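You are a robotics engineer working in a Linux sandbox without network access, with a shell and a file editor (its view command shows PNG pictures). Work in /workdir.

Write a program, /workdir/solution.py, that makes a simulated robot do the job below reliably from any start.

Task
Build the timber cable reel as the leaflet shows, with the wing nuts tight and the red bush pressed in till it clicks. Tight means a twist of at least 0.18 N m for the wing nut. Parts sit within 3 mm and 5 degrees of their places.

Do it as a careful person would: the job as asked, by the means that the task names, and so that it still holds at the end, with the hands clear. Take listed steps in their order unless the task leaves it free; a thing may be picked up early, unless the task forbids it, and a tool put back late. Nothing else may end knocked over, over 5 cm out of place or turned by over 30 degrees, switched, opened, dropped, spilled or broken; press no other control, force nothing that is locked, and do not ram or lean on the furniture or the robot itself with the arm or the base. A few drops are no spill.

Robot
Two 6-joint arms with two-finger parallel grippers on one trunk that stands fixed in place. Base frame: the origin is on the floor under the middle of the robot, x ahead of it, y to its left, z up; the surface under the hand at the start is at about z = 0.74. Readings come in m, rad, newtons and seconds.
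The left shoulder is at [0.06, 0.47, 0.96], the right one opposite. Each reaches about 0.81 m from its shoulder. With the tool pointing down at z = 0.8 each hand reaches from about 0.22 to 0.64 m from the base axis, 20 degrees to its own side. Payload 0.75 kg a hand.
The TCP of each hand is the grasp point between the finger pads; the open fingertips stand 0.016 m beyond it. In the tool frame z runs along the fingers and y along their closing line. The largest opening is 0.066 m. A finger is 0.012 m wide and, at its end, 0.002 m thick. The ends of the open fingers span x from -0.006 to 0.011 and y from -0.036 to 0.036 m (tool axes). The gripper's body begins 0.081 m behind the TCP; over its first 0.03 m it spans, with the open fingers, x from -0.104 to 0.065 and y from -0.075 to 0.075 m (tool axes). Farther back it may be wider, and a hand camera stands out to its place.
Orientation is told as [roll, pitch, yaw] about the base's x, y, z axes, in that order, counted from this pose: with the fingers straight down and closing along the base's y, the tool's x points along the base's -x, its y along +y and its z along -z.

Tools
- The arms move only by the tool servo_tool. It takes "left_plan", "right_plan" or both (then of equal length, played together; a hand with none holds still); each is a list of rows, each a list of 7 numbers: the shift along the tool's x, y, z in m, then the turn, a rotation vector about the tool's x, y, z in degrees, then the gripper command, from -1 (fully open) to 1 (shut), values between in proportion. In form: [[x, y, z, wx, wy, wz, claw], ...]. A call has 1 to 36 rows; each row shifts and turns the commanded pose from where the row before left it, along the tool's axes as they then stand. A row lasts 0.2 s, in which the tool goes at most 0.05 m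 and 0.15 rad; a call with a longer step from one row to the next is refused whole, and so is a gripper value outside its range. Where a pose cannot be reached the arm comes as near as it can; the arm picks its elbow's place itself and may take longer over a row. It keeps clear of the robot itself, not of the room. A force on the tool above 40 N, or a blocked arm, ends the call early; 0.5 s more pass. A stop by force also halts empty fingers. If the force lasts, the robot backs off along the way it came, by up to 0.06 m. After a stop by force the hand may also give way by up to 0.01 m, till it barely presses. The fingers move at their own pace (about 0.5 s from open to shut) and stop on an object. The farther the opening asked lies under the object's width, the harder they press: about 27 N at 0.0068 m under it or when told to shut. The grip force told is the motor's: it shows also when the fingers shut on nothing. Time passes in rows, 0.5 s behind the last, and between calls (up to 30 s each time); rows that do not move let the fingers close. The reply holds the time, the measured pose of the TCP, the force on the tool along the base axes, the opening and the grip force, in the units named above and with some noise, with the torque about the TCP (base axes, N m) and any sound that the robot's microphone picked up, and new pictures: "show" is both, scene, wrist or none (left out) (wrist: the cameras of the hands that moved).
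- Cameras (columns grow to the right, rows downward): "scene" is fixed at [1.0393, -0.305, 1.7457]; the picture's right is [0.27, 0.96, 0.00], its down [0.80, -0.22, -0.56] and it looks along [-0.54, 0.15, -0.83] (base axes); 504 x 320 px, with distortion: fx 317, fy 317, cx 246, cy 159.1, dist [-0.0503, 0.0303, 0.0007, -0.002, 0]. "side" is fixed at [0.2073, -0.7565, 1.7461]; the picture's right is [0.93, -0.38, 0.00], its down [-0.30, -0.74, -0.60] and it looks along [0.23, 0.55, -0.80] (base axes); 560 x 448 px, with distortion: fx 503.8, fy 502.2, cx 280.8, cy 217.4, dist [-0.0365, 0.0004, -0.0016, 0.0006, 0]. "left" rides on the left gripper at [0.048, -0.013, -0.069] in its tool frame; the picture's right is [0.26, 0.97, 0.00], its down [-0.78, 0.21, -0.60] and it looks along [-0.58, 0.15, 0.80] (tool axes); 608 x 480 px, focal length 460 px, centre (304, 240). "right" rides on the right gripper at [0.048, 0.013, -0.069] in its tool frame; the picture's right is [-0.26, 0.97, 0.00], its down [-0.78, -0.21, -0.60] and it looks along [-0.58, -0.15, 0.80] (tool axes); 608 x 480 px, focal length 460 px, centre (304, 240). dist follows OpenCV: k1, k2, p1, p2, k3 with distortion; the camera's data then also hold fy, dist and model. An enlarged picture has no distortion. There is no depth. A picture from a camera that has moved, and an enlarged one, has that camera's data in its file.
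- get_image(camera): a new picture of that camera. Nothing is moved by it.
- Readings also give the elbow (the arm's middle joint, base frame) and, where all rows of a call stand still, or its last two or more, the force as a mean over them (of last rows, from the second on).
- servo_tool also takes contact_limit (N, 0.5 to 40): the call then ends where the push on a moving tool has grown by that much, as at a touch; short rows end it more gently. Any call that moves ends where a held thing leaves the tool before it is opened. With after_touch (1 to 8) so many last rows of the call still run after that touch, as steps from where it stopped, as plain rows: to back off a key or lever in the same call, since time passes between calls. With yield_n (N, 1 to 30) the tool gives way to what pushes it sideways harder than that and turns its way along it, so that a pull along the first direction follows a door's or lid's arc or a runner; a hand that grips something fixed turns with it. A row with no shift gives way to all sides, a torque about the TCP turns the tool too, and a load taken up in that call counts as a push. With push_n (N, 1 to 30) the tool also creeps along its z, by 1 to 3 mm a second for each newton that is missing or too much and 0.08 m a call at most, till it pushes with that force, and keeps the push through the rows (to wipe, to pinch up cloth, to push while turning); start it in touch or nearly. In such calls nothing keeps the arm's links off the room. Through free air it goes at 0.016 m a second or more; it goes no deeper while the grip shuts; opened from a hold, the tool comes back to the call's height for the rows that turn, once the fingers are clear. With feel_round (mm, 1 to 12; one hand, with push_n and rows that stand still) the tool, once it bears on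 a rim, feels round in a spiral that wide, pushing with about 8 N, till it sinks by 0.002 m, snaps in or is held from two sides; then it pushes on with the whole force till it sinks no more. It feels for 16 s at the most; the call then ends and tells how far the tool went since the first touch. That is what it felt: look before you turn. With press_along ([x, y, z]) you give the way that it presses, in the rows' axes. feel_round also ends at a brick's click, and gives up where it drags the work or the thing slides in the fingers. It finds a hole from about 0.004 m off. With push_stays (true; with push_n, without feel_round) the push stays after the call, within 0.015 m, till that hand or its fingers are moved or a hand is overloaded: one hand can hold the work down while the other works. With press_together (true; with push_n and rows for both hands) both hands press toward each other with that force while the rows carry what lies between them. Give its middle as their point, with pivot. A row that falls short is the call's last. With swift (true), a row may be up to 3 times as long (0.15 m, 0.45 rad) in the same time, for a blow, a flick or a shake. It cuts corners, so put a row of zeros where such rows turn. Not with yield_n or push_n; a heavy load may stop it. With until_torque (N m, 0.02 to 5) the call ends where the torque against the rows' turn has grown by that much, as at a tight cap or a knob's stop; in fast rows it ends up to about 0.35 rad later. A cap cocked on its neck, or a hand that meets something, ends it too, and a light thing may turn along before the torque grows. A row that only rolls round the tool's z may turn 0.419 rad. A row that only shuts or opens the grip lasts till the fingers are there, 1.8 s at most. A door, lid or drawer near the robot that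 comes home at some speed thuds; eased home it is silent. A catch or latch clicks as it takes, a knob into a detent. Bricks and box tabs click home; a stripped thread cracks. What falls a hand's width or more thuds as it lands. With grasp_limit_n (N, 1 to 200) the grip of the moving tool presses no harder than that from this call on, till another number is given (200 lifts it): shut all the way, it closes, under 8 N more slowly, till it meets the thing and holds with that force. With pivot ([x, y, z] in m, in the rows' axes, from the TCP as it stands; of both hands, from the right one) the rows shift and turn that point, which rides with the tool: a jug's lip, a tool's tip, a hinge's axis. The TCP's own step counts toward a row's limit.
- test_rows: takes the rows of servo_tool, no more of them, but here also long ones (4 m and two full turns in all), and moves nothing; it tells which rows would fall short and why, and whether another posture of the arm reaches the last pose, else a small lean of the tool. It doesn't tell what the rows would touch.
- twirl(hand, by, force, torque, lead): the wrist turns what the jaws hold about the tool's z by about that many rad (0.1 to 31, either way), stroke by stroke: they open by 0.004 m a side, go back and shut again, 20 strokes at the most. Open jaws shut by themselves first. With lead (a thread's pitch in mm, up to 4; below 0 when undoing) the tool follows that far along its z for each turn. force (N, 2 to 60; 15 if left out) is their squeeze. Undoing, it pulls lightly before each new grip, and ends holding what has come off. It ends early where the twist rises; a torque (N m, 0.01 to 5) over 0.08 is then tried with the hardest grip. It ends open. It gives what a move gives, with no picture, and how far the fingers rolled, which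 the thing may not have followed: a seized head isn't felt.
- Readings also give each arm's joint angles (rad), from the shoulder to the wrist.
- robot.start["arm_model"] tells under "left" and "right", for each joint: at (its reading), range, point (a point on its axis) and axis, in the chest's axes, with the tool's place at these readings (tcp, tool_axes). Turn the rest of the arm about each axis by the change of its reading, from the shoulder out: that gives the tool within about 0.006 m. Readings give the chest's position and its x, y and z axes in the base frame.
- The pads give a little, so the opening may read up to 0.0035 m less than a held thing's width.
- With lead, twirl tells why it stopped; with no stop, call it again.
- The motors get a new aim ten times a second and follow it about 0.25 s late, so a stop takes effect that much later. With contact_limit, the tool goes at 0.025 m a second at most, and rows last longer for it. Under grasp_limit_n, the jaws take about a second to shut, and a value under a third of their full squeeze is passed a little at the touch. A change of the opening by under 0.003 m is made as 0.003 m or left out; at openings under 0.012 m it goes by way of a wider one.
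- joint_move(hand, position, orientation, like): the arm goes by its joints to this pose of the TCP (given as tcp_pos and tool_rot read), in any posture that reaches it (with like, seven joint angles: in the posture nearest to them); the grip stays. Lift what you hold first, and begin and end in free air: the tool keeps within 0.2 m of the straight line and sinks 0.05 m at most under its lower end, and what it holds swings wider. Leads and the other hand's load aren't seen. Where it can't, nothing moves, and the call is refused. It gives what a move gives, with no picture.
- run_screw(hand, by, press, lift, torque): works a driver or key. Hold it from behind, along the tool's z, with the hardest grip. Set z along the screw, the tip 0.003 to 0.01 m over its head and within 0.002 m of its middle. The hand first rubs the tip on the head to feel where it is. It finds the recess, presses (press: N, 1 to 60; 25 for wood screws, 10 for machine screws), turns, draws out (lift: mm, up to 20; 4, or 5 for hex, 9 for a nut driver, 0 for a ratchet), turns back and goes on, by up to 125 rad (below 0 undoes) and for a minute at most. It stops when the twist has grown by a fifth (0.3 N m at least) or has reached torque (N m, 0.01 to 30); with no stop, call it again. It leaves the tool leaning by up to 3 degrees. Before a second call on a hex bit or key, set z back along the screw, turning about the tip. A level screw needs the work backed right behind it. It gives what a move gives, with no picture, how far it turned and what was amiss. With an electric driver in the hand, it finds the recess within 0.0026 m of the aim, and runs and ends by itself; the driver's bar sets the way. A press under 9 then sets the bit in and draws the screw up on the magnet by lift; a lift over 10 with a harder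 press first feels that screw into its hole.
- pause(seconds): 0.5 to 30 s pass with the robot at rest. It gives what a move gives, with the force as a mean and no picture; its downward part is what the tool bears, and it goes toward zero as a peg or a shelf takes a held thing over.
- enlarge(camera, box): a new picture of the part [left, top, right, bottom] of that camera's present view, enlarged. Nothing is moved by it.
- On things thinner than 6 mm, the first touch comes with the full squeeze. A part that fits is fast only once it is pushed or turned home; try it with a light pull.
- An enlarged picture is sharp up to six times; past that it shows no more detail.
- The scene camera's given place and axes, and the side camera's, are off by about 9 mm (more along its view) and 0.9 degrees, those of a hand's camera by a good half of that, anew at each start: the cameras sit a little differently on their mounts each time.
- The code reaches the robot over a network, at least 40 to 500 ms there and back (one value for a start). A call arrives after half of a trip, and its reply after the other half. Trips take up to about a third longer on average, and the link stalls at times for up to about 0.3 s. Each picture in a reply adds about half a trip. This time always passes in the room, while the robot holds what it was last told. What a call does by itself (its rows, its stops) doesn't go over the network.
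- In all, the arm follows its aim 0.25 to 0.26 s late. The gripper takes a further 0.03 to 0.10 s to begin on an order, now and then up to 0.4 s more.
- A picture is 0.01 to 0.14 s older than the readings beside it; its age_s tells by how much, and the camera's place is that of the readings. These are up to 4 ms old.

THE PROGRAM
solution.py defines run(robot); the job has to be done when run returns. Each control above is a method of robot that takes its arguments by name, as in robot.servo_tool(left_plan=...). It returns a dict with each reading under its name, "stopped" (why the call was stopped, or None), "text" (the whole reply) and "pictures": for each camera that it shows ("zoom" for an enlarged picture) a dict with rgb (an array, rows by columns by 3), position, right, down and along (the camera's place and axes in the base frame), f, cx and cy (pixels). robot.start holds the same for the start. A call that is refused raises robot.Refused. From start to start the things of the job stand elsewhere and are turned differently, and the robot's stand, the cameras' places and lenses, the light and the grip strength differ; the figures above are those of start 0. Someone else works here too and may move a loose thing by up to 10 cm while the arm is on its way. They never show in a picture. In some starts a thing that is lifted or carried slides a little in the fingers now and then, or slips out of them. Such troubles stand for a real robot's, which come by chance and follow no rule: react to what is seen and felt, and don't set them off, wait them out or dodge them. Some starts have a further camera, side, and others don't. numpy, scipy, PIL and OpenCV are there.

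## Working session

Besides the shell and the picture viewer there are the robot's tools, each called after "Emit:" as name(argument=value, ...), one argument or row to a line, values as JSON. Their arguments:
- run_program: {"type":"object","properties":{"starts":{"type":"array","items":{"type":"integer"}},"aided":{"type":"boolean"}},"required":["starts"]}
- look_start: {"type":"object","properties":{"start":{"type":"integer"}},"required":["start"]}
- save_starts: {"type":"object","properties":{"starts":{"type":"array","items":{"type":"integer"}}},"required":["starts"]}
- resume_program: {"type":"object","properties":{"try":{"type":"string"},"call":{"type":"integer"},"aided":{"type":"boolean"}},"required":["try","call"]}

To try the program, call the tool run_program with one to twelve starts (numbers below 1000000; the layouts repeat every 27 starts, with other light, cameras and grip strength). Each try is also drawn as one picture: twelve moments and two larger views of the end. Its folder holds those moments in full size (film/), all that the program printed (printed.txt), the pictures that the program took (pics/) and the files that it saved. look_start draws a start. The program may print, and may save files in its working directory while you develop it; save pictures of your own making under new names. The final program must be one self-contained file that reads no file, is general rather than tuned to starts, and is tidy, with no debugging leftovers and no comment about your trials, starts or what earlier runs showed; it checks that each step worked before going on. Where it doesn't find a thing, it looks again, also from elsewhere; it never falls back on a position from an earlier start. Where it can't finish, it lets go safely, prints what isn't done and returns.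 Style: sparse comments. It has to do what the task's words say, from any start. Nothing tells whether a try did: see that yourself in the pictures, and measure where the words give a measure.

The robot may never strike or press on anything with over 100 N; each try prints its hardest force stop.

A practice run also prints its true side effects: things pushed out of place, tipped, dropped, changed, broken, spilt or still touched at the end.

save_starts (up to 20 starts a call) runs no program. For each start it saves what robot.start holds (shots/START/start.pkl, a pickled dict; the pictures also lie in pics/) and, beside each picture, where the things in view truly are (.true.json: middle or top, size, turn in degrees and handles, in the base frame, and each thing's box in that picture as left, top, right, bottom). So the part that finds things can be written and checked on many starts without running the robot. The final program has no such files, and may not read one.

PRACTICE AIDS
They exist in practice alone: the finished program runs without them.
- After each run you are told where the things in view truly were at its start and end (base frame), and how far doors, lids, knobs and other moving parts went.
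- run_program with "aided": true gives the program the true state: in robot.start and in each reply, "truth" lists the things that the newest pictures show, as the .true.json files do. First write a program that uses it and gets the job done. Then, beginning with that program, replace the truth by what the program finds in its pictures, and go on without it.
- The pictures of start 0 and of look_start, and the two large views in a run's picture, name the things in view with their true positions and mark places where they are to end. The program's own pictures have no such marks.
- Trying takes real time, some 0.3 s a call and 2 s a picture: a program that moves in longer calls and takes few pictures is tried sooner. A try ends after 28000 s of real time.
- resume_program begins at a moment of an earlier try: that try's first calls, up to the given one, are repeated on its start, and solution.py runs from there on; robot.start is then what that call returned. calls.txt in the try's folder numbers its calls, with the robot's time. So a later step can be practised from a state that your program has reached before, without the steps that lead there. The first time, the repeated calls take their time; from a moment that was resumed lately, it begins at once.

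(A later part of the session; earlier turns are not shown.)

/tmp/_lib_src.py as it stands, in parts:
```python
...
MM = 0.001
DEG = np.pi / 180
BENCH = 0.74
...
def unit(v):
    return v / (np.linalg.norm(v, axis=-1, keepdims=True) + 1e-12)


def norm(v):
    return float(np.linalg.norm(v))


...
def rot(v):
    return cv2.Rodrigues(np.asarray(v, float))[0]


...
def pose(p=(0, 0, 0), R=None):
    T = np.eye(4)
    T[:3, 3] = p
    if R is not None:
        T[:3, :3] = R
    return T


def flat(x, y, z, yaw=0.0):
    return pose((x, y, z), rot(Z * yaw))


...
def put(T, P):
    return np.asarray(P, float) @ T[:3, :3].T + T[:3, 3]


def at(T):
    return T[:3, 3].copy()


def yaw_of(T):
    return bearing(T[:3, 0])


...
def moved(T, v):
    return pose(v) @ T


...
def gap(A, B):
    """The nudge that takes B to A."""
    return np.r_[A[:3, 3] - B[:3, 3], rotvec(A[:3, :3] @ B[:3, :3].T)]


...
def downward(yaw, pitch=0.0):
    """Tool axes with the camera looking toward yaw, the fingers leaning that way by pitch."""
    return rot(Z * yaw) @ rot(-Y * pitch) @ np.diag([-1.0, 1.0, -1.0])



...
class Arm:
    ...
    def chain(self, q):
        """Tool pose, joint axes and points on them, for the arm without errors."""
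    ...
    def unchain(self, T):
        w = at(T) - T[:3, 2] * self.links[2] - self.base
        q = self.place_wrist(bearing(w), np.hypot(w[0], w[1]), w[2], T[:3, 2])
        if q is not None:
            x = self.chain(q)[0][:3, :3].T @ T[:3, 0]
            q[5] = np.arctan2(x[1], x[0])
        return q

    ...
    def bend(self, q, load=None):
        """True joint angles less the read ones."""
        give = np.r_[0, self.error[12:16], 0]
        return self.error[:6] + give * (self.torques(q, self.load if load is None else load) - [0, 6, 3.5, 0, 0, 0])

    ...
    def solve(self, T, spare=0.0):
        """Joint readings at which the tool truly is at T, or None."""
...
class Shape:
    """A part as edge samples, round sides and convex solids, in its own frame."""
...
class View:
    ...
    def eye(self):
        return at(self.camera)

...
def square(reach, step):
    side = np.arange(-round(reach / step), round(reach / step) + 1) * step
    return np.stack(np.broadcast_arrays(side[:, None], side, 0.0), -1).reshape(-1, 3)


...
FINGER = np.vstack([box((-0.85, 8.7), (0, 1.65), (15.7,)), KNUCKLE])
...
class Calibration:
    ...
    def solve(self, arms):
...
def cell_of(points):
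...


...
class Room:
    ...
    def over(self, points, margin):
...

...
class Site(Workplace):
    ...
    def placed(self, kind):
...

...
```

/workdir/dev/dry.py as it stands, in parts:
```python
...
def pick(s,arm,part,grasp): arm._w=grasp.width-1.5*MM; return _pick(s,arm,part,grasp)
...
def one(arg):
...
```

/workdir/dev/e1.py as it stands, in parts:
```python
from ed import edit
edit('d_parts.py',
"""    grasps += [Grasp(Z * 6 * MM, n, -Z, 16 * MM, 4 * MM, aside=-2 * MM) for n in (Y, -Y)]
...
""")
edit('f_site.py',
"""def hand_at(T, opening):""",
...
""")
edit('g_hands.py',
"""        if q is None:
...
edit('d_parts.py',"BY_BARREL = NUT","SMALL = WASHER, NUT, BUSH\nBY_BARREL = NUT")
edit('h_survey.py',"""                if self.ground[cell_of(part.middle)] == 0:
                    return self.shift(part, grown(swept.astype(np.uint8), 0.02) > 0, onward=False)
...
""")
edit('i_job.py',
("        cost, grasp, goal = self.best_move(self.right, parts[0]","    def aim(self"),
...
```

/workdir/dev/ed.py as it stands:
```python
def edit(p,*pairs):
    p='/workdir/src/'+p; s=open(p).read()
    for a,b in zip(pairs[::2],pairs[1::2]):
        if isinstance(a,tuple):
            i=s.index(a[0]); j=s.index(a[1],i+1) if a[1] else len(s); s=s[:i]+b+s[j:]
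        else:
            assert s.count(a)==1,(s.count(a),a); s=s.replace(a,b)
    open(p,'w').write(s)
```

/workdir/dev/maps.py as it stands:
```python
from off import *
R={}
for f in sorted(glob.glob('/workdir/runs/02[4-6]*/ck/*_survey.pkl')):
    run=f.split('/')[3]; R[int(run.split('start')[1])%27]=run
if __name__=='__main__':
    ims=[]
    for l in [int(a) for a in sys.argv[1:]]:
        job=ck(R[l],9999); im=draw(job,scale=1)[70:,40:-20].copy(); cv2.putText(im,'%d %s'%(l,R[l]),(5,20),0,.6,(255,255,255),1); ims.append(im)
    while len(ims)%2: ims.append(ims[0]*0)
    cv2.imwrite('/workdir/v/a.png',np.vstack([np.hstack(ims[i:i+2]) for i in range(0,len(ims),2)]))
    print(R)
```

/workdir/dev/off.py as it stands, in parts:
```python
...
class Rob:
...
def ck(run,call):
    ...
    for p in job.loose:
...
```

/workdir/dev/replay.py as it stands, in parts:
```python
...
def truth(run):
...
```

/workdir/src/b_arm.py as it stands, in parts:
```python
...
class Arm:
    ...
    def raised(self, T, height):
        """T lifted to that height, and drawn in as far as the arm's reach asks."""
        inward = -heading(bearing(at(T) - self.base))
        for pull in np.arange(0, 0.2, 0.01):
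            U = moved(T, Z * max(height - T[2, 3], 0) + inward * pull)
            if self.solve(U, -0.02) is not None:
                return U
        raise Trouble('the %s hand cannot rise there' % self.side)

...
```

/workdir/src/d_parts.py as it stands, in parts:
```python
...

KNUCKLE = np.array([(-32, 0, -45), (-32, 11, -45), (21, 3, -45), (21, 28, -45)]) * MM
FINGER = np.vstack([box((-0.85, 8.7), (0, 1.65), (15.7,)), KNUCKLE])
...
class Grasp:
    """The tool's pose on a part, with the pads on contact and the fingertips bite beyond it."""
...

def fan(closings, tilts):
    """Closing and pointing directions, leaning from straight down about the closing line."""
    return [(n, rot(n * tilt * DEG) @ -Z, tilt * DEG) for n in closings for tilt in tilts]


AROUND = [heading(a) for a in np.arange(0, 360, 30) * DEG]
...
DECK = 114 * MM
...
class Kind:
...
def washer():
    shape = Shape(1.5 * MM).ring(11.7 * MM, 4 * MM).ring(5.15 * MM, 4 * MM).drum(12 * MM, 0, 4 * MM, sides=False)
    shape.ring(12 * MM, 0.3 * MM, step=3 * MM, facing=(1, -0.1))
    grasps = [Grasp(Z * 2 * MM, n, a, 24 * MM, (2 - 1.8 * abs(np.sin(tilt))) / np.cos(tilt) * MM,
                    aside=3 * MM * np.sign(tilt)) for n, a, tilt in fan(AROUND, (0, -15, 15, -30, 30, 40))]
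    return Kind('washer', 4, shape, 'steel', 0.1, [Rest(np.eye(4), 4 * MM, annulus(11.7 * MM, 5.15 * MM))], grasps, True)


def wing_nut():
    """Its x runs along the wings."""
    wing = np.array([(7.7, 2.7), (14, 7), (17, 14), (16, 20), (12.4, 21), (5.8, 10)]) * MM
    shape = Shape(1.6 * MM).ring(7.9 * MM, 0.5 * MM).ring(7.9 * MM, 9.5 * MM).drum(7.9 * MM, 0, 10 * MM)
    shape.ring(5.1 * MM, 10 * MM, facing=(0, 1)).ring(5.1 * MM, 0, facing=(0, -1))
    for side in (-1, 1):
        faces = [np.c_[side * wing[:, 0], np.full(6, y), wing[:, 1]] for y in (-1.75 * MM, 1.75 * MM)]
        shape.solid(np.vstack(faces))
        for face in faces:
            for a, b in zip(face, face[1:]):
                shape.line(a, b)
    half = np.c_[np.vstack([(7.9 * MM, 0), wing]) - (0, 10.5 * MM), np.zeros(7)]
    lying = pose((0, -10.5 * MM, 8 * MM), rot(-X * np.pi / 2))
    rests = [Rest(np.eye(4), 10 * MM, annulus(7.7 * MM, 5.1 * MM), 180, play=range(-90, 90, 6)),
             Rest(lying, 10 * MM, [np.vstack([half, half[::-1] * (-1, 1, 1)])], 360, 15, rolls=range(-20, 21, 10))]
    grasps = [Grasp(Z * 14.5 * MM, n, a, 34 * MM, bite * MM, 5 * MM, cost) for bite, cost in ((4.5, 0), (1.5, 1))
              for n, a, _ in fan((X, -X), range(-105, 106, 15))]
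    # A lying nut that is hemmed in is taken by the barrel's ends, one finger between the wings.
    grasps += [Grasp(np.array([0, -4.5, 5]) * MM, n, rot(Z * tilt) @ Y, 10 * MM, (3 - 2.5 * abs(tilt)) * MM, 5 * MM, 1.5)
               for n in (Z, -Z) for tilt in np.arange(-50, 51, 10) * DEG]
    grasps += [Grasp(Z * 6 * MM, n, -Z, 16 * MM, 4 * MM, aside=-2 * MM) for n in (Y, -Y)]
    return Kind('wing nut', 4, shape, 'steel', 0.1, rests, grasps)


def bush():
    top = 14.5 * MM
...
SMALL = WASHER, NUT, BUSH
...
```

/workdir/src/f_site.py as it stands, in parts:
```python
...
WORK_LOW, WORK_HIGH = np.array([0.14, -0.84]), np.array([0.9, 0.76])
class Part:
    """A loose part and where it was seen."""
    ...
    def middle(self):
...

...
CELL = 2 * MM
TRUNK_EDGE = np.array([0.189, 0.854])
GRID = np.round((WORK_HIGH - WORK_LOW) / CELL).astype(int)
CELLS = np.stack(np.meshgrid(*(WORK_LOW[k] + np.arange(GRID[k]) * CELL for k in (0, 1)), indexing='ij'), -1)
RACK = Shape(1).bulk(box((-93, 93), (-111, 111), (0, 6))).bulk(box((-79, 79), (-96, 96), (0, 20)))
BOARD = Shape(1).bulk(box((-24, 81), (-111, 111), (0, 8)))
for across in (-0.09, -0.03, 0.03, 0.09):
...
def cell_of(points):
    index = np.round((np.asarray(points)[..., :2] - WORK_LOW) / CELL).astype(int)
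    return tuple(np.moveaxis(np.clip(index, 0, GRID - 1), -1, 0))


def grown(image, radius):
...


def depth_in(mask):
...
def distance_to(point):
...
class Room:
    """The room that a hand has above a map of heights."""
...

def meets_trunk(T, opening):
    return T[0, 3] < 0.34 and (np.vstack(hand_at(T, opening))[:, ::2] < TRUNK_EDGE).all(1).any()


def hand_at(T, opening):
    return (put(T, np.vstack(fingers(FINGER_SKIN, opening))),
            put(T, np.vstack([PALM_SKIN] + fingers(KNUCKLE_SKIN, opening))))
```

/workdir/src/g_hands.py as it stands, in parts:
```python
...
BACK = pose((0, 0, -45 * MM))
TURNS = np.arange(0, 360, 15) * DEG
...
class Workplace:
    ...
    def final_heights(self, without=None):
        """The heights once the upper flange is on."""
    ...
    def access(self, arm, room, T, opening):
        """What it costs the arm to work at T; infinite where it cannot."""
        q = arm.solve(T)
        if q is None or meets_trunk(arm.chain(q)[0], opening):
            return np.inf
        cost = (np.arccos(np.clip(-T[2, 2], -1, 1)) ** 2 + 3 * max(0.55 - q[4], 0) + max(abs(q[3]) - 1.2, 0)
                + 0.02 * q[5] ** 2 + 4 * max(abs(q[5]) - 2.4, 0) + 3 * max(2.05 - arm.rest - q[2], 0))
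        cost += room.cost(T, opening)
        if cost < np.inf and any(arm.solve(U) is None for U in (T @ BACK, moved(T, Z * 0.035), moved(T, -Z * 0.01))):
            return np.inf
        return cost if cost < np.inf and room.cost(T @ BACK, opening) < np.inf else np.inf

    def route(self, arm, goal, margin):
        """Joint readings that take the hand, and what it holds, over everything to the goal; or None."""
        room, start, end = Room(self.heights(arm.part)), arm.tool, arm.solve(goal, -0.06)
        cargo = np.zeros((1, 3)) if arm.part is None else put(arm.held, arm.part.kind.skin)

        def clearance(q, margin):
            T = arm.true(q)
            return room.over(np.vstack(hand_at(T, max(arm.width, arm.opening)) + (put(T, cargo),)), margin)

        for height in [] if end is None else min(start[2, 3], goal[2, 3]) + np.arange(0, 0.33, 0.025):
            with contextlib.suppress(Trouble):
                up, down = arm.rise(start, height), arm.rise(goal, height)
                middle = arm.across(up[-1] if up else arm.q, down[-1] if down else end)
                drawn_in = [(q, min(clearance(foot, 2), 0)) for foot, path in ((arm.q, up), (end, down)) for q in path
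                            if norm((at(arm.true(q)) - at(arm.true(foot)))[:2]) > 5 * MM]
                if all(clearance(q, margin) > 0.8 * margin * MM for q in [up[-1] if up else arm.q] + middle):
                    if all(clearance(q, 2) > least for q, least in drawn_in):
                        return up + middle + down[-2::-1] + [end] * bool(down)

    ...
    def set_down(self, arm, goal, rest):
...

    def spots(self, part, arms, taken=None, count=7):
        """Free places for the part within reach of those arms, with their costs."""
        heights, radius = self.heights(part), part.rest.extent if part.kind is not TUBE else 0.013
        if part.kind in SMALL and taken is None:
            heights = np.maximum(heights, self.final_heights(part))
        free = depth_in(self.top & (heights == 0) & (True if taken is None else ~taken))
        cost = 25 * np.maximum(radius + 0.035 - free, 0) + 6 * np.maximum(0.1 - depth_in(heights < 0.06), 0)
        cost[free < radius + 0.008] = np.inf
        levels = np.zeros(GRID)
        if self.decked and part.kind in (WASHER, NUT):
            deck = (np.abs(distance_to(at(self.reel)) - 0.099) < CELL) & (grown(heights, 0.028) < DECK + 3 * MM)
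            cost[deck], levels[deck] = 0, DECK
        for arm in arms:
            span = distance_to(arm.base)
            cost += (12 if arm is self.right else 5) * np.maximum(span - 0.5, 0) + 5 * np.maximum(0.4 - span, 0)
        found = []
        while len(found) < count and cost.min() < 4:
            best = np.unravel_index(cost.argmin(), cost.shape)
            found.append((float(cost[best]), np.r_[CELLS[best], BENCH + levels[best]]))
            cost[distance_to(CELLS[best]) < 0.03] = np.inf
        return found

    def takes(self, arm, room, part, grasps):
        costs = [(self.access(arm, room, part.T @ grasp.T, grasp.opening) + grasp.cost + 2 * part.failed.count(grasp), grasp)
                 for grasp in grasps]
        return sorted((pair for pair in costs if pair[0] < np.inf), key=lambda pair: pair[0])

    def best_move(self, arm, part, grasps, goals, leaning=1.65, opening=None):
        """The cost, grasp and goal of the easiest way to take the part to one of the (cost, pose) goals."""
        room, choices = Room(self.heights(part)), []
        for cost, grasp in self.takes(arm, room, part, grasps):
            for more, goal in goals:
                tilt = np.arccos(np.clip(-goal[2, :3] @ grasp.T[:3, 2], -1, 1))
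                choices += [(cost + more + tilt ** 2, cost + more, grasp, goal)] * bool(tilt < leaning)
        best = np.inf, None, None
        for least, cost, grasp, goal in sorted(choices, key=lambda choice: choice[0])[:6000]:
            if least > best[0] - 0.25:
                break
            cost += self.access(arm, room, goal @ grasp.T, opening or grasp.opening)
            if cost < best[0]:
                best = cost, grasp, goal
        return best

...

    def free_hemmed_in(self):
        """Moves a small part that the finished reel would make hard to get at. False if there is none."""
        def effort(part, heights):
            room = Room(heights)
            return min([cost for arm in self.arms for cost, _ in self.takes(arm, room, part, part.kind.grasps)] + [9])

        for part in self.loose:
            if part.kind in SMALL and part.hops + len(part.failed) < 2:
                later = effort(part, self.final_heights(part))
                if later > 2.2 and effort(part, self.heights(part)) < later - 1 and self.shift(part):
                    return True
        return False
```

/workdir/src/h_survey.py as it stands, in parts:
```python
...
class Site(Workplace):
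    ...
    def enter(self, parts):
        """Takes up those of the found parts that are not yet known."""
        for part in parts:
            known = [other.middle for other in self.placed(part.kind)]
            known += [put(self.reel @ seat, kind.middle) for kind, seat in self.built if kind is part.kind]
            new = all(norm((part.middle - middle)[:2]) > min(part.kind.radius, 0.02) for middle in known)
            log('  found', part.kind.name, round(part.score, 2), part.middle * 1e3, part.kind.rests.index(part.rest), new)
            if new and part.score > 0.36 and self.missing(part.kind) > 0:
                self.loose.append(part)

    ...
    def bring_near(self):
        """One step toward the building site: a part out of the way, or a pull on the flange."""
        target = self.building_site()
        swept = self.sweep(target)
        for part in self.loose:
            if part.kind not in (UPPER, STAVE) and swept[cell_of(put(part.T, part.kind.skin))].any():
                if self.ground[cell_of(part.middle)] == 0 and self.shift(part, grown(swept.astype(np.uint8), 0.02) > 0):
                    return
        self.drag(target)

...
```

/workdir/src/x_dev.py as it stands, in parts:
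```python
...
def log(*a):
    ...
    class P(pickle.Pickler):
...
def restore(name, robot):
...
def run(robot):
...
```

View /workdir/v/a.png

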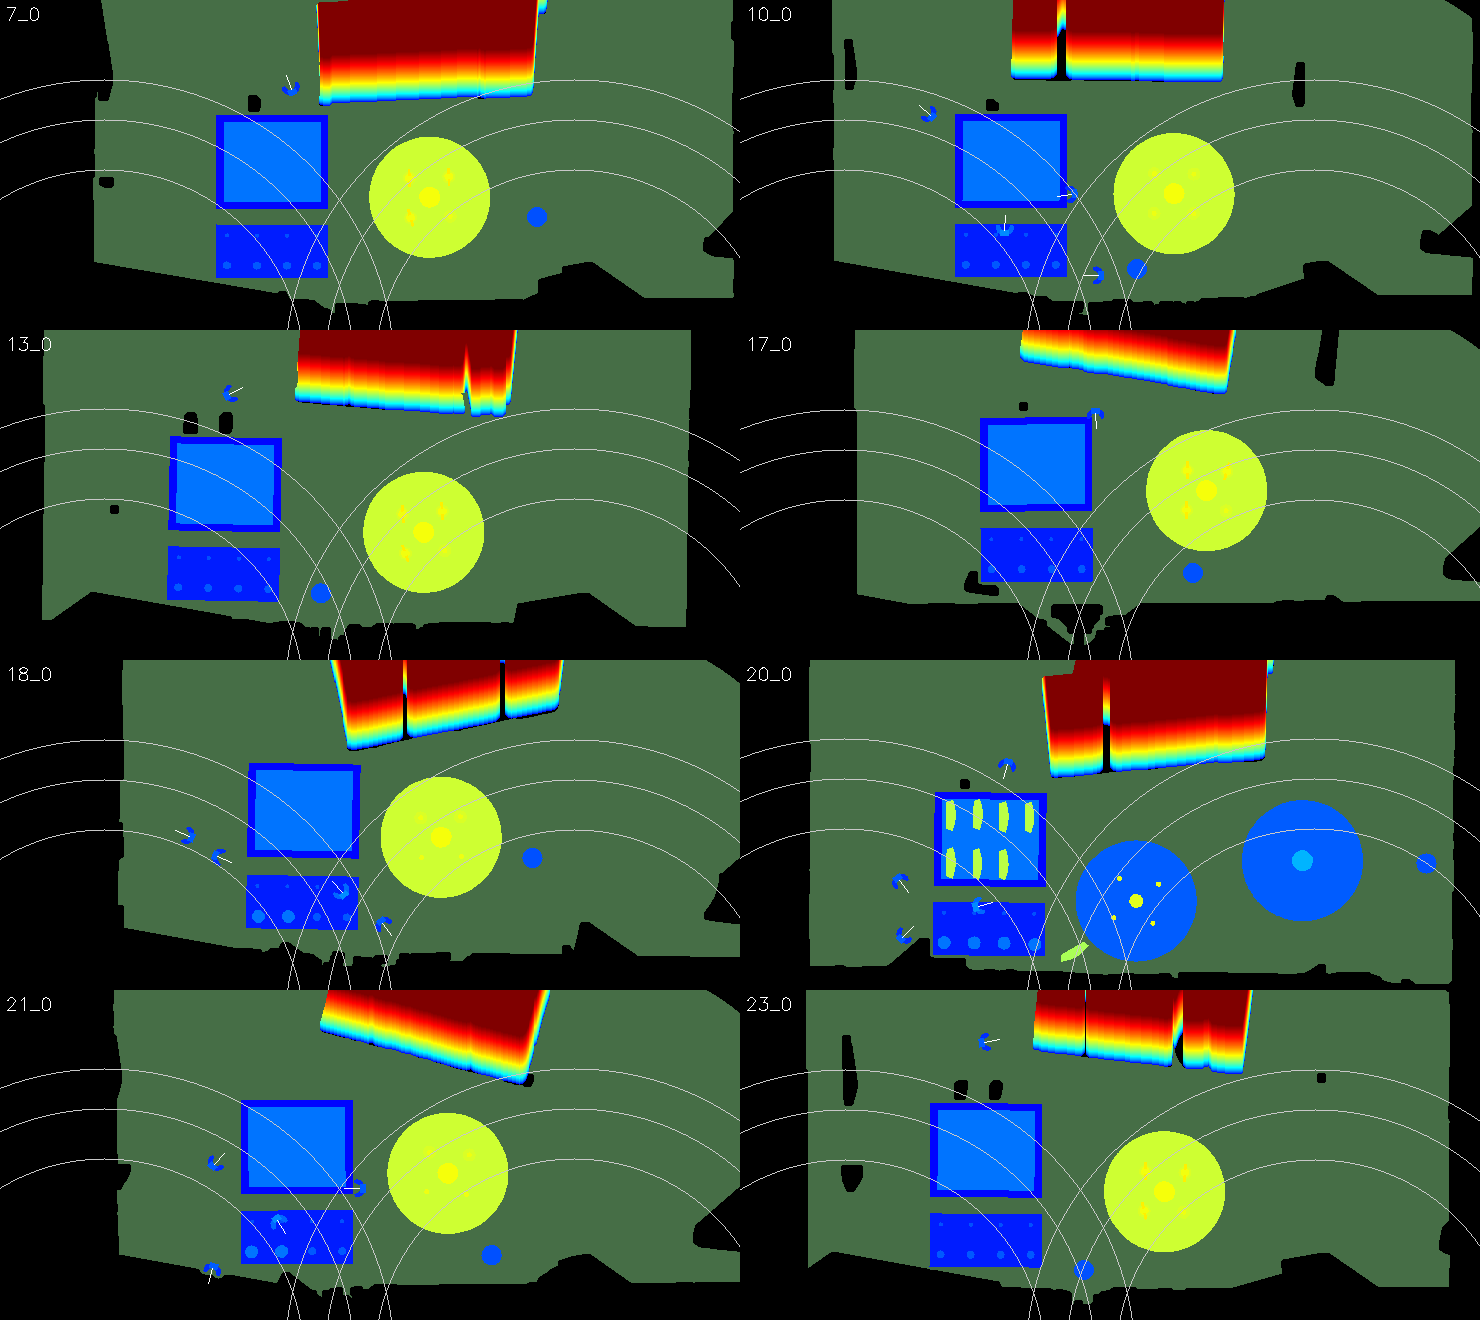

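```bash
cd /workdir/dev; cat > e2.py <<'E'
from ed import edit
edit('d_parts.py',
("    grasps = [Grasp(Z * 14.5 * MM, n, a, 34","    grasps += [Grasp(Z * 6 * MM"),
"""    grasps = [Grasp(Z * 14.5 * MM, n, a, 34 * MM, bite * MM, 5 * MM, cost) for bite, cost in ((4.5, 0), (1.5, 1))
              for n, a, _ in fan((X, -X), range(-150, 151, 15))]
    # A lying nut that is hard to get at is taken by the barrel's ends, or from a wing's tip to the barrel's foot.
    for tilt, side in itertools.product(np.arange(-60, 61, 10) * DEG, (-1, 1)):
        grasps.append(Grasp(np.array([0, -4.5, 5]) * MM, side * Z, rot(Z * tilt) @ Y, 10 * MM,
                            (3 - 2.5 * abs(tilt)) * MM, 5 * MM, 1.5))
        for hand in (-1, 1):
            n = side * np.array([hand * 0.743, 0, 0.669])
            grasps.append(Grasp(np.array([hand * 4, 0, 10]) * MM, n, rot(n * tilt) @ Y, 31 * MM, 3.5 * MM, 5 * MM, 1.8))
""")
edit('f_site.py',
("def meets_trunk","def hand_at"),
"""def meets_trunk(T, opening, margin=0.0):
    return T[0, 3] < 0.46 and (np.vstack(hand_at(T, opening))[:, ::2] < TRUNK_EDGE + margin).all(1).any()


""")
edit('g_hands.py',
"""        if q is None or meets_trunk(arm.chain(q)[0], opening):
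            return np.inf
""","""        if q is None or any(meets_trunk(arm.chain(q)[0] @ back, opening, 4 * MM) for back in (np.eye(4), BACK)):
            return np.inf
""",
"""                    if all(clearance(q, 2) > least for q, least in drawn_in):
""","""                    if all(clearance(q, 2) > least for q, least in drawn_in) and not any(
                            meets_trunk(arm.chain(q)[0], opening, margin * MM / 2) for q in middle[:-1]):
""",
"""        cargo = np.zeros((1, 3)) if arm.part is None else put(arm.held, arm.part.kind.skin)
""","""        cargo = np.zeros((1, 3)) if arm.part is None else put(arm.held, arm.part.kind.skin)
        opening = max(arm.width, arm.opening)
""",
"hand_at(T, max(arm.width, arm.opening)) +","hand_at(T, opening) +",
("    def spots(self","    def takes("),
'''    def spots(self, part, arms, taken=None, count=16):
        """Free places for the part within reach of those arms, with their costs."""
        heights, radius = self.heights(part), part.rest.extent if part.kind is not TUBE else 0.013
        if part.kind in SMALL and taken is None:
            heights = np.maximum(heights, self.final_heights(part))
        allowed = self.top & (True if taken is None else ~taken)
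        on_board = allowed & (heights == BOARD_TOP) & (part.kind in SMALL)
        free, levels = np.maximum(depth_in(allowed & (heights == 0)), depth_in(on_board)), on_board * BOARD_TOP
        cost = 25 * np.maximum(radius + 0.035 - free, 0) + 6 * np.maximum(0.1 - depth_in(heights < 0.06), 0)
        cost[free < radius + 0.008] = np.inf
        if self.decked and part.kind in (WASHER, NUT):
            deck = (np.abs(distance_to(at(self.reel)) - 0.099) < CELL) & (grown(heights, 0.028) < DECK + 3 * MM)
            cost[deck], levels[deck] = 0, DECK
        rank = cost + 8 * np.maximum(0.28 - CELLS[..., 0], 0)
        for arm in arms:
            span = distance_to(arm.base)
            rank += (10 if arm is self.right else 5) * np.maximum(span - 0.5, 0) + 5 * np.maximum(0.4 - span, 0)
            rank[span > 0.75] = np.inf
        found = []
        while len(found) < count and rank.min() < np.inf:
            best = np.unravel_index(rank.argmin(), rank.shape)
            found.append((float(cost[best] + rank[best]) / 2, np.r_[CELLS[best], BENCH + levels[best]]))
            rank[distance_to(CELLS[best]) < 0.03] = np.inf
        return found

''',
("    def best_move(self","    def free_hemmed_in("),
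'''    def best_move(self, arm, room, part, grasps, goals, leaning=1.65, opening=None, onward=None):
        """The cost, grasp and goal of the easiest way to take the part to one of the (cost, pose) goals."""
        choices, later = [], {}
        for cost, grasp in self.takes(arm, room, part, grasps):
            for k, (more, goal) in enumerate(goals):
                tilt = np.arccos(np.clip(-goal[2, :3] @ grasp.T[:3, 2], -1, 1))
                choices += [(cost + more + tilt ** 2, cost + more, grasp, goal, k)] * bool(tilt < leaning)
        best = np.inf, None, None
        for least, cost, grasp, goal, k in sorted(choices, key=lambda choice: choice[0])[:8000]:
            if least > best[0] - 0.25:
                break
            if least + later.get(k, 0) < best[0]:
                cost += self.access(arm, room, goal @ grasp.T, opening or grasp.opening)
                if cost < best[0] and onward and k not in later:
                    later[k] = onward(goal)
                if cost + later.get(k, 0) < best[0]:
                    best = cost + later.get(k, 0), grasp, goal
        return best

    def plan_shift(self, part, use=None, taken=None):
        """The best way to move the part off the taken cells, or else to where its use costs least."""
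        kind, room, plans = part.kind, Room(self.heights(part)), []
        steep = [grasp for grasp in kind.grasps if grasp.tilt < 1.1]

        def onward(rest, goal):
            there = Part(kind, goal, rest)
            if rest is part.rest and norm(there.middle - part.middle) < 0.02 and norm(gap(goal, part.T)[3:]) < 0.5:
                return np.inf
            arms = [self.right] if rest is kind.rests[0] and taken is None else self.arms
            again = min([cost for arm in arms for cost, _ in self.takes(arm, room, there, steep)] + [np.inf])
            if rest is kind.rests[0] and again < np.inf:
                return 0.8 * (min(use(room, there)[0], again + 3 + part.hops) if use else again)
            return 0.5 * again

        for arm in self.arms:
            if norm((part.middle - arm.base)[:2]) < 0.8:
                spots = self.spots(part, {arm, self.right} if taken is None else {arm}, taken)
                for rest in {kind.rests[0], part.rest}:
                    extra = (rest is not kind.rests[0]) * (2.5 + part.hops) + 0.6 * (arm is self.left)
                    goals = [(cost + extra, flat(*spot, yaw) @ rest.T) for cost, spot in spots for yaw in TURNS]
                    cost, grasp, goal = self.best_move(arm, room, part, kind.grasps, goals,
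                                                       onward=functools.partial(onward, rest))
                    plans += [(cost, arm, grasp, goal, rest)] * bool(cost < np.inf)
        log('shift', part.kind.name, [(plan[1].side, round(float(plan[0]), 2)) for plan in plans])
        return min(plans, key=lambda plan: plan[0])[1:] if plans else None

    def shift(self, part, use=None, taken=None):
        """Moves the part to a better place. False if there is no way to."""
        plan = self.plan_shift(part, use, taken)
        if plan:
            arm, grasp, goal, rest = plan
            self.pick(arm, part, grasp)
            self.set_down(arm, goal, rest)
            part.hops += 1
        return bool(plan)

''')
edit('f_site.py',"BOARD = Shape(1)","BOARD_TOP = 8 * MM\nBOARD = Shape(1)")
edit('g_hands.py',"(heights == BOARD_TOP)","(np.abs(heights - BOARD_TOP) < 0.5 * MM)")
edit('h_survey.py',"self.shift(part, grown(","self.shift(part, taken=grown(")
edit('i_job.py',
"""        for part in parts:
            cost, grasp, goal = self.best_move(self.right, part, grasps, goals, leaning, opening)
            log('fetch', kind.name, round(cost, 2))
            if cost > 3 + part.hops and self.shift(part):
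""","""        use = functools.partial(self.best_move, self.right, grasps=grasps, goals=goals, leaning=leaning, opening=opening)
        for part in parts:
            cost, grasp, goal = use(Room(self.heights(part)), part)
            log('fetch', kind.name, round(cost, 2))
            if cost > 3 + 1.5 * part.hops and self.shift(part, use):
""")
E
python3 e2.py;  export OMP_NUM_THREADS=1 OPENBLAS_NUM_THREADS=1; time python3 dry.py 0 7 10 13 17 18 20 21 23
```

```text
 7/0 built 19 picks tu1 st16 up1 wa7 wi10 bu1 cpu 83 
10/0 built 19 picks tu1 st16 up1 wa7 wi10 bu2 cpu 81 
13/0 built 19 picks tu1 st16 up1 wa8 wi9 bu1 cpu 64 
17/0 built 17 picks tu1 st16 up1 wa6 wi8 bu0 cpu 56  Trouble('no hand can move the wing nut')[('wing', [0.632, -0.032])]
18/0 built 19 picks tu1 st16 up1 wa6 wi10 bu1 cpu 123 
20/0 built 13 picks tu1 st16 up1 wa6 wi0 bu1 cpu 54  Trouble('no hand can move the washer')[('wash', [0.234, 0.271])]
21/0 built 19 picks tu1 st16 up1 wa6 wi9 bu1 cpu 93 
23/0 built 19 picks tu1 st16 up1 wa8 wi10 bu1 cpu 77 
real	5m51.858s
user	10m31.286s
sys	0m2.082s
```

```bash
cd /workdir/dev; cat > t1.py <<'E'
from maps import *
import collections
def why(job,arm,room,T,op):
    q=arm.solve(T)
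    if q is None: return 'solve'
    if any(meets_trunk(arm.chain(q)[0]@b,op,4*MM) for b in (np.eye(4),BACK)): return 'trunk'
    tips,body=hand_at(T,op)
    if room.over(tips,2)<-.4*MM: return 'tips'
    if room.over(body,6)<3*MM: return 'body'
    for n,U in (('back',T@BACK),('up',moved(T,Z*.035)),('down',moved(T,-Z*.01))):
        if arm.solve(U) is None: return n
    if room.cost(T@BACK,op)==np.inf: return 'backroom'
    return 'ok'
job=restore('/tmp/dry_20_0.pkl',Rob()); p=job.placed(WASHER)[0]; room=Room(job.heights(p)); arm=job.left
print([(round(g.tilt/DEG),why(job,arm,room,p.T@g.T,g.opening)) for g in WASHER.grasps if why(job,arm,room,p.T@g.T,g.opening)!='trunk'])
for g in WASHER.grasps[::6]:
    q=arm.solve(p.T@g.T)
    if q is not None:
        T=arm.chain(q)[0]; P=np.vstack(hand_at(T,g.opening)); P=P[P[:,2]<.858]
        print(round(yaw_of(p.T@g.T)/DEG), at(T)*1e3, at(p.T@g.T)*1e3, P[:,0].min()*1e3)
for job in (ck(R[17],9999),):
  p=max(job.placed(NUT),key=lambda p:p.middle[0]); print(p.middle,p.T[:3,2],at(job.reel)); room=Room(job.heights(p))
  for arm in job.arms:
    print(arm.side,collections.Counter(why(job,arm,room,p.T@g.T,g.opening) for g in NUT.grasps))
arm=job.right; arm.error*=0; print(arm.links,arm.base)
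for t in range(0,90,10):
    print(t,max([r for r in np.arange(.5,.85,.005) if arm.solve(pose(arm.base*(1,1,0)+(r,0,.755),downward(0,t*DEG))) is not None]+[0]))
E
python3 t1.py
```

```text
[(15, 'solve'), (30, 'solve'), (15, 'solve'), (30, 'solve'), (30, 'ok'), (40, 'ok'), (15, 'ok'), (30, 'ok'), (40, 'ok'), (30, 'ok'), (40, 'ok'), (15, 'solve'), (15, 'solve'), (30, 'solve'), (30, 'solve'), (40, 'solve'), (15, 'solve'), (30, 'solve'), (30, 'solve'), (40, 'solve'), (15, 'ok'), (30, 'ok'), (30, 'ok')]
90 [228.68 276.42 772.89] [233.51 266.57 771.7 ] 153.8552307627766
120 [230.62 276.93 772.9 ] [235.51 267.11 771.7 ] 157.41794626932446
150 [232.01 278.35 772.9 ] [236.97 268.57 771.7 ] 159.15678566407135
-180 [232.47 280.31 772.89] [237.51 270.57 771.7 ] 168.4684622137686
-150 [231.88 282.29 772.89] [236.97 272.57 771.7 ] 159.01708596361564
-120 [230.41 283.74 772.89] [235.51 274.04 771.7 ] 157.9428382084828
-90 [228.43 284.29 772.89] [233.51 274.57 771.7 ] 153.78645143852697
-60 [226.49 283.79 772.89] [231.51 274.04 771.7 ] 148.4332636505466
-30 [225.11 282.36 772.89] [230.04 272.57 771.7 ] 164.01346114408776
0 [224.65 280.4  772.89] [229.51 270.57 771.7 ] 192.54469013880572
30 [225.23 278.43 772.89] [230.04 268.57 771.7 ] 165.7563337432124
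60 [226.71 276.97 772.89] [231.51 267.11 771.7 ] 149.07615872135932
[ 0.63 -0.03  0.75] [-1.   -0.05  0.  ] [ 0.51 -0.2   0.74]
right Counter({'solve': 164})
left Counter({'solve': 164})
[0.30583940230127316, 0.2999820827982898, 0.19972964226674014] [ 0.06 -0.47  0.96]
0 0.5850000000000001
10 0.6200000000000001
20 0.6500000000000001
30 0.6750000000000002
40 0.6950000000000002
50 0
60 0
70 0
80 0
```

```bash
cd /workdir/dev; cat > t1.py <<'E'
from maps import *
job=ck(R[17],9999); arm=job.right; arm.error*=0
print(arm.limits, arm.rest, np.pi/2-arm.rest)
for t in (0,20,40,45,50,55):
  for r in (.58,.6,.66,.69,.71,.72,.73,.74,.75):
    q=arm.unchain(pose(arm.base*(1,1,0)+(r,0,.755),downward(0,t*DEG)))
    if q is not None and q[2]<.9: print(t,r,q)
print(job.robot.start['arm_model']['right'])
E
python3 t1.py
```

```text
[[-3.05  3.05]
 [-1.82  1.22]
 [ 0.03  3.11]
 [-3.05  3.05]
 [-1.83  2.2 ]
 [-3.05  3.05]] 1.3748576196452245 0.1959387071496721
0 0.58 [0.   1.09 0.78 0.   1.27 0.  ]
0 0.6 [0.   1.25 0.47 0.   1.42 0.  ]
20 0.66 [0.   1.19 0.62 0.   0.98 0.  ]
40 0.71 [0.   1.2  0.74 0.   0.51 0.  ]
40 0.72 [0.   1.27 0.59 0.   0.58 0.  ]
40 0.73 [0.   1.38 0.36 0.   0.71 0.  ]
45 0.71 [0.   1.16 0.86 0.   0.34 0.  ]
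45 0.72 [0.   1.21 0.76 0.   0.39 0.  ]
45 0.73 [0.   1.27 0.62 0.   0.46 0.  ]
45 0.74 [0.   1.37 0.42 0.   0.57 0.  ]
50 0.72 [0.   1.18 0.87 0.   0.23 0.  ]
50 0.73 [0.   1.23 0.76 0.   0.28 0.  ]
50 0.74 [0.   1.29 0.62 0.   0.35 0.  ]
50 0.75 [0.   1.39 0.42 0.   0.46 0.  ]
55 0.73 [0.   1.21 0.85 0.   0.12 0.  ]
55 0.74 [0.   1.26 0.74 0.   0.18 0.  ]
55 0.75 [0.   1.33 0.6  0.   0.25 0.  ]
{'at': [1.06936, 0.38694, 0.0, 0.9622, 0.00122, 1.80816, 1.06256], 'range': [[-3.05433, 3.05433], [-1.81514, 1.22173], [0.0, 0.0], [0.03491, 3.10669], [-3.05433, 3.05433], [-1.8326, 2.19911], [-3.05433, 3.05433]], 'point': [[0.06, -0.47, -0.0481], [0.06, -0.47, 0.0], [0.06, -0.47, 0.0], [0.1409, -0.3224, 0.2553], [0.2347, -0.1513, 0.2993], [0.2816, -0.0657, 0.3213], [0.2807, -0.0671, 0.2165]], 'axis': [[0.0, 0.0, 1.0], [-0.8769, 0.4807, 0.0], [0.0, 0.0, 0.0], [-0.8769, 0.4807, 0.0], [0.469, 0.8554, 0.2198], [-0.877, 0.4805, 0.0011], [-0.0086, -0.0133, -0.9999]], 'slides': [False, False, False, False, False, False, False], 'tcp': [0.28, -0.0684, 0.1216], 'tool_axes': [[-1.0, -0.0062, 0.0079], [-0.0063, 0.9999, -0.0133], [-0.0078, -0.0133, -0.9999]]}
```

```bash
cd /workdir/dev; cat > t1.py <<'E'
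from maps import *
for g in WASHER.grasps[:6]+BUSH.grasps[:6]:
    tips,body=hand_at(g.T,g.opening); P=put(g.T,FINGER[:4]); print(round(g.tilt/DEG), tips[:,2].min()*1e3, body[:,2].min()*1e3, P[::2,::2].ravel()*1e3)
print()
for g in NUT.grasps[84:120:3]+NUT.grasps[:21]:
    T=NUT.rests[1].T@g.T; tips,body=hand_at(T,g.opening); print(round(g.width*1e3),round(np.arccos(-T[2,2])/DEG), round(tips[:,2].min()*1e3,1), round(body[:,2].min()*1e3),end=' | ')
job=restore('/tmp/dry_20_0.pkl',Rob()); p=job.placed(WASHER)[0]; room=Room(job.heights(p)); arm=job.left
print(job.takes(arm,room,p,WASHER.grasps)[:3], norm((p.middle-arm.base)[:2]))
E
python3 t1.py
```

```text
0 0.0 60.699999999999996 [0. 0. 0. 0.]
15 -1.5270323661048733 53.921191034880565 [ 0.    0.94  0.   -1.53]
15 -1.5658552228702514 50.03890535834275 [ 0.   -1.57  0.    0.91]
30 -2.949999999999998 41.88632629675753 [ 0.    1.83  0.   -2.95]
30 -3.025 35.96774200971543 [ 0.   -3.02  0.    1.75]
40 -3.888865038603563 10.23245644112744 [ 0.   -3.89  0.    2.25]
0 8.5 69.2 [0.  8.5 0.  8.5]
15 7.385773009150949 62.833996410136386 [0.   9.86 0.   7.39]
15 7.346950152385567 58.951710733598574 [0.   7.35 0.   9.82]
30 6.551923788646687 51.388250085404216 [ 0.   11.33  0.    6.55]
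30 6.476923788646685 45.469665798362115 [ 0.    6.48  0.   11.25]
45 5.949211767685602 6.3381204973382115 [ 0.    5.95  0.   12.7 ]

10 60 8.1 -32 | 10 60 8.2 2 | 10 50 8.3 -5 | 10 50 8.4 20 | 10 40 8.4 23 | 10 40 8.5 37 | 10 30 8.6 48 | 10 30 8.7 54 | 10 20 8.8 57 | 10 20 8.9 62 | 10 10 9.1 64 | 10 10 9.2 67 | 34 120 -51.3 -171 | 34 135 -57.2 -202 | 34 150 -58.7 -233 | 34 165 -55.6 -247 | 34 180 -48.2 -243 | 34 165 -50.7 -244 | 34 150 -49.2 -229 | 34 135 -43.8 -196 | 34 120 -34.8 -151 | 34 105 -23.0 -94 | 34 90 -9.0 -52 | 34 75 2.3 -29 | 34 60 1.7 -4 | 34 45 1.5 22 | 34 30 1.8 47 | 34 15 2.4 58 | 34 0 3.5 64 | 34 15 2.4 54 | 34 30 1.7 41 | 34 45 1.4 2 | 34 60 1.5 -39 | [(np.float64(0.27325908539047383), <lib.Grasp object at 0x7f23374c9b50>), (np.float64(0.27449734929497516), <lib.Grasp object at 0x7f23374c9950>), (np.float64(0.27915653129329127), <lib.Grasp object at 0x7f23374c9ed0>)] 0.26427431029376686
```

```bash
cd /workdir/dev; cat > e3.py <<'E'
from ed import edit
edit('d_parts.py',"aside=3 * MM * np.sign(tilt))","aside=-3 * MM * np.sign(tilt))",
"range(-150, 151, 15))]\n    # A","range(-135, 136, 15))]\n    # A",
"np.arange(-60, 61, 10) * DEG, (-1, 1))","np.arange(-50, 51, 10) * DEG, (-1, 1))")
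edit('g_hands.py',
("        q = arm.solve(T)\n        if q is None or any(meets","    def route("),
"""        q = arm.solve(T, -0.035)
        if q is None:
            return np.inf
        cost = (np.arccos(np.clip(-T[2, 2], -1, 1)) ** 2 + 3 * max(0.55 - q[4], 0) + max(abs(q[3]) - 1.2, 0)
                + 0.02 * q[5] ** 2 + 4 * max(abs(q[5]) - 2.4, 0) + 3 * max(2.05 - arm.rest - q[2], 0)
                + 30 * max(q[1] + 0.1 - arm.limits[1, 1], 0) + room.cost(T, opening))
        if cost == np.inf or any(arm.solve(U, -0.035) is None for U in (T @ BACK, moved(T, Z * 0.035))):
            return np.inf
        if any(meets_trunk(arm.chain(q)[0] @ back, opening, 4 * MM) for back in (np.eye(4), BACK)):
            return np.inf
        return cost if room.cost(T @ BACK, opening) < np.inf else np.inf

""")
edit('b_arm.py',"if self.solve(U, -0.02) is not None","if self.solve(U, -0.04) is not None")
E
python3 e3.py; cat > t1.py <<'E'
from dry import *
for g in WASHER.grasps[:6]:
    tips,body=hand_at(g.T,g.opening); print(round(g.tilt/DEG), tips[:,2].min()*1e3)
import cProfile,pstats
cProfile.run("print(one((20,0)))",'/tmp/prof')
pstats.Stats('/tmp/prof').sort_stats('cumtime').print_stats(22)
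E
export OMP_NUM_THREADS=1 OPENBLAS_NUM_THREADS=1; python3 dry.py 0 17 & python3 t1.py | cut -c1-150; wait
```

```text
17/0 built 17 picks tu1 st16 up1 wa6 wi8 bu0 cpu 67  Trouble('no hand can move the wing nut')[('wing', [0.632, -0.032])]
0 0.0
15 0.025881904510253323
15 -0.012940952255126661
30 0.05000000000000143
30 -0.025000000000000716
40 -0.03213938048432681
20/0 built 19 picks tu1 st16 up1 wa8 wi8 bu1 cpu 75 
Tue Dec 29 03:01:20 2026    /tmp/prof

         36687448 function calls (36686512 primitive calls) in 75.917 seconds

   Ordered by: cumulative time
   List reduced from 480 to 22 due to restriction <22>

   ncalls  tottime  percall  cumtime  percall filename:lineno(function)
      2/1    0.000    0.000   75.917   75.917 {built-in method builtins.exec}
        1    0.001    0.001   75.917   75.917 <string>:1(<module>)
        1    0.000    0.000   75.915   75.915 /workdir/dev/dry.py:58(one)
       41    0.001    0.000   75.898    1.851 /tmp/_lib_src.py:2224(step)
       35    0.004    0.000   71.739    2.050 /tmp/_lib_src.py:1920(fetch)
       16    0.002    0.000   69.555    4.347 /tmp/_lib_src.py:1642(shift)
       16    0.071    0.004   67.634    4.227 /tmp/_lib_src.py:1615(plan_shift)
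    45550    0.566    0.000   63.689    0.001 /tmp/_lib_src.py:1369(access)
   959/68    0.795    0.001   63.243    0.930 /tmp/_lib_src.py:1596(best_move)
       16    0.000    0.000   62.813    3.926 /tmp/_lib_src.py:2039(fit_stave)
     1933    0.181    0.000   57.309    0.030 /tmp/_lib_src.py:1591(takes)
      932    0.027    0.000   55.321    0.059 /tmp/_lib_src.py:1620(onward)
   100690    0.631    0.000   32.342    0.000 /tmp/_lib_src.py:212(solve)
    54221    0.070    0.000   26.864    0.000 {built-in method builtins.any}
    53324    0.184    0.000   23.094    0.000 /tmp/_lib_src.py:1298(cost)
   331911    7.767    0.000   21.940    0.000 /tmp/_lib_src.py:160(chain)
   184474    0.804    0.000   20.936    0.000 /tmp/_lib_src.py:201(bend)
   306357    3.494    0.000   19.038    0.000 /tmp/_lib_src.py:1295(over)
    80559    0.059    0.000   18.635    0.000 /tmp/_lib_src.py:1377(<genexpr>)
   184474    3.146    0.000   17.282    0.000 /tmp/_lib_src.py:193(torques)
   306392    5.517    0.000   14.778    0.000 /tmp/_lib_src.py:1215(cell_of)
  1862119    1.213    0.000   13.293    0.000 /tmp/_lib_src.py:45(rot)
```

```bash
cd /workdir/dev; cat > e4.py <<'E'
from ed import edit
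edit('g_hands.py',
"""            if least > best[0] - 0.25:
""","""            if least > best[0] - 0.25 or len(later) > 24 and best[0] < 6:
""",
("            arms = [self.right] if rest is","        for arm in self.arms:\n            if norm((part"),
"""            cost = use(room, there)[0] if use and rest is kind.rests[0] else np.inf
            if cost < 3:
                return 0.8 * cost
            arms = [self.right] if rest is kind.rests[0] and taken is None else self.arms
            again = min([cost for arm in arms for cost, _ in self.takes(arm, room, there, steep)] + [np.inf])
            return 0.8 * min(cost, again + (3 + part.hops) * bool(use and rest is kind.rests[0]))

""")
edit('f_site.py',"""    index = np.round((np.asarray(points)[..., :2] - WORK_LOW) / CELL).astype(int)
    return tuple(np.moveaxis(np.clip(index, 0, GRID - 1), -1, 0))
""","""    index = np.minimum(np.maximum((np.asarray(points)[..., :2] - WORK_LOW) / CELL + 0.5, 0), GRID - 1).astype(int)
    return index[..., 0], index[..., 1]
""")
E
python3 e4.py; cat > why.py <<'E'
from maps import *
import collections
def why(job,arm,room,T,op):
    q=arm.solve(T,-.035)
    if q is None: return 'solve'
    if any(meets_trunk(arm.chain(q)[0]@b,op,4*MM) for b in (np.eye(4),BACK)): return 'trunk'
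    tips,body=hand_at(T,op)
    if room.over(tips,2)<-.4*MM: return 'tips'
    if room.over(body,6)<3*MM: return 'body'
    for n,U in (('back',T@BACK),('up',moved(T,Z*.035))):
        if arm.solve(U,-.035) is None: return n
    if room.cost(T@BACK,op)==np.inf: return 'backroom'
    return 'ok'
if __name__=='__main__':
  for a in sys.argv[1:]:
    job=restore('/tmp/dry_%s.pkl'%a,Rob())
    for p in [p for p in job.loose if p.kind is job.loose[0].kind or p.kind is NUT]:
      room=Room(job.heights(p)); print(a,p.kind.name,p.middle,[(round(norm((p.middle-arm.base)[:2]),2),dict(collections.Counter(why(job,arm,room,p.T@g.T,g.opening) for g in p.kind.grasps))) for arm in job.arms])
E
cat > t1.py <<'E'
from why import *
job=ck(R[17],9999)
p=max(job.placed(NUT),key=lambda p:p.middle[0]); room=Room(job.heights(p)); arm=job.right
print(arm.error[:6]*1e3, collections.Counter(why(job,arm,room,p.T@g.T,g.opening) for g in NUT.grasps))
for g in NUT.grasps:
    T=p.T@g.T; q=arm.unchain(T)
    if q is not None and T[2,2]<-.5 and q[1]<1.3: print(g.width, round(np.arccos(-T[2,2])/DEG), q-arm.bend(q), why(job,arm,room,T,g.opening))
for r in ('025_start44',):
    print([(t['name'],t['centre']) for t in __import__('replay').truth(r) if 'nut' in t['name']])
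E
python3 t1.py
```

```text
[ 0.49 -2.35 -0.47 28.69 17.53 -6.27] Counter({'solve': 142, 'tips': 2})
0.031 50 [ 0.62  1.16  0.89  0.47  0.24 -0.59] tips
0.031 40 [ 0.63  1.25  0.61  0.15  0.58 -0.26] solve
0.031 40 [0.63 1.22 0.69 0.16 0.53 2.87] solve
0.031 50 [0.62 1.15 0.93 0.54 0.21 2.48] tips
[('wing nut', [0.484, -0.041, 0.748]), ('wing nut', [0.497, 0.244, 0.748])]
```

```bash
cd /workdir/dev; cat > e5.py <<'E'
from ed import edit
edit('d_parts.py',
"def fan(closings, tilts):",
'''def low_grasp(contact, closing, down, tilt, width, depth, **more):
    """A leaning grasp whose lowest fingertip corner is that deep under the contact."""
    s, c, off = abs(np.sin(tilt)), np.cos(tilt), HALF_TIP * max(1 - abs(tilt) / 0.7, 0)
    return Grasp(contact, closing, rot(closing * tilt) @ down, width, depth * c - off * s,
                 aside=np.sign(tilt) * (off * c + depth * s - HALF_TIP), **more)


def fan(closings, tilts):''',
"KNUCKLE = np","HALF_TIP = 4.8 * MM\nKNUCKLE = np",
("    grasps = [Grasp(Z * 2 * MM, n, a, 24","    return Kind('washer'"),
"""    grasps = [low_grasp(Z * 2 * MM, n, -Z, tilt, 24 * MM, 2 * MM) for n, _, tilt in fan(AROUND, (0, -15, 15, -30, 30, 40))]
""",
("    for tilt, side in itertools.product(np.arange(-50","    grasps += [Grasp(Z * 6 * MM"),
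"""    holds = [((0, -4.5, 5), Z, 10, 3.5, 1.5)]
    holds += [((4 * hand, 0, 10), unit(Z + 1.11 * hand * X), 31, depth, cost)
              for hand in (-1, 1) for depth, cost in ((4.5, 1.8), (1.5, 2.6))]
    grasps += [low_grasp(np.array(contact) * MM, side * n, Y, tilt * DEG, width * MM, depth * MM, room=5 * MM, cost=cost)
               for contact, n, width, depth, cost in holds for side in (-1, 1) for tilt in range(-45, 46, 15)]
""")
E
python3 e5.py; sed -i 's/^for r in.*//; s/^    print(\[(t.*//' t1.py; cat >> t1.py <<'E'
print([round(hand_at(g.T,g.opening)[0][:,2].min()*1e3,1) for g in WASHER.grasps[:6]])
print([round(hand_at(NUT.rests[1].T@g.T,g.opening)[0][:,2].min()*1e3,1) for g in NUT.grasps[76:118]])
print(p.middle, job.ground[cell_of(p.middle+square(.024,.006))].reshape(9,9)[::-1,::-1]*1e3)
E
python3 t1.py
```

```text
[ 0.49 -2.35 -0.47 28.69 17.53 -6.27] Counter({'solve': 147, 'tips': 1})
0.031 45 [0.62 1.18 0.82 0.28 0.36 2.75] solve
0.031 45 [ 0.63  1.19  0.77  0.25  0.4  -0.36] solve
0.031 45 [0.62 1.17 0.83 0.27 0.37 2.75] tips
0.031 45 [ 0.63  1.19  0.77  0.25  0.4  -0.36] solve
[np.float64(0.0), np.float64(0.0), np.float64(-0.0), np.float64(0.1), np.float64(-0.0), np.float64(-0.0)]
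[np.float64(9.1), np.float64(9.0), np.float64(9.0), np.float64(9.0), np.float64(9.0), np.float64(9.0), np.float64(9.0), np.float64(9.1), np.float64(9.0), np.float64(9.0), np.float64(9.0), np.float64(9.0), np.float64(9.0), np.float64(9.0), np.float64(3.6), np.float64(3.6), np.float64(3.5), np.float64(3.5), np.float64(3.5), np.float64(3.5), np.float64(3.5), np.float64(3.6), np.float64(3.6), np.float64(3.5), np.float64(3.5), np.float64(3.5), np.float64(3.5), np.float64(3.5), np.float64(6.6), np.float64(6.6), np.float64(6.5), np.float64(6.5), np.float64(6.5), np.float64(6.5), np.float64(6.5), np.float64(6.6), np.float64(6.6), np.float64(6.5), np.float64(6.5), np.float64(6.5), np.float64(6.5), np.float64(6.5)]
[ 0.63 -0.03  0.75] [[ 0.  0.  0.  0.  0.  0.  0.  0.  0.]
 [ 0.  0.  0.  0.  0.  0.  0.  0.  0.]
 [ 0.  0.  0.  0.  0.  0.  0.  0.  0.]
 [ 0.  0.  0.  0.  0.  0.  0.  0.  0.]
 [ 0.  0.  0.  0.  0.  0.  0.  0.  0.]
 [ 0.  0.  0.  0.  0.  0.  0.  0.  0.]
 [ 6.  6.  6.  0.  0.  0.  0.  0.  0.]
 [ 6.  6.  6.  0.  0.  0.  0.  0.  0.]
 [20.  6.  6.  0.  0.  0.  0.  0.  0.]]
```

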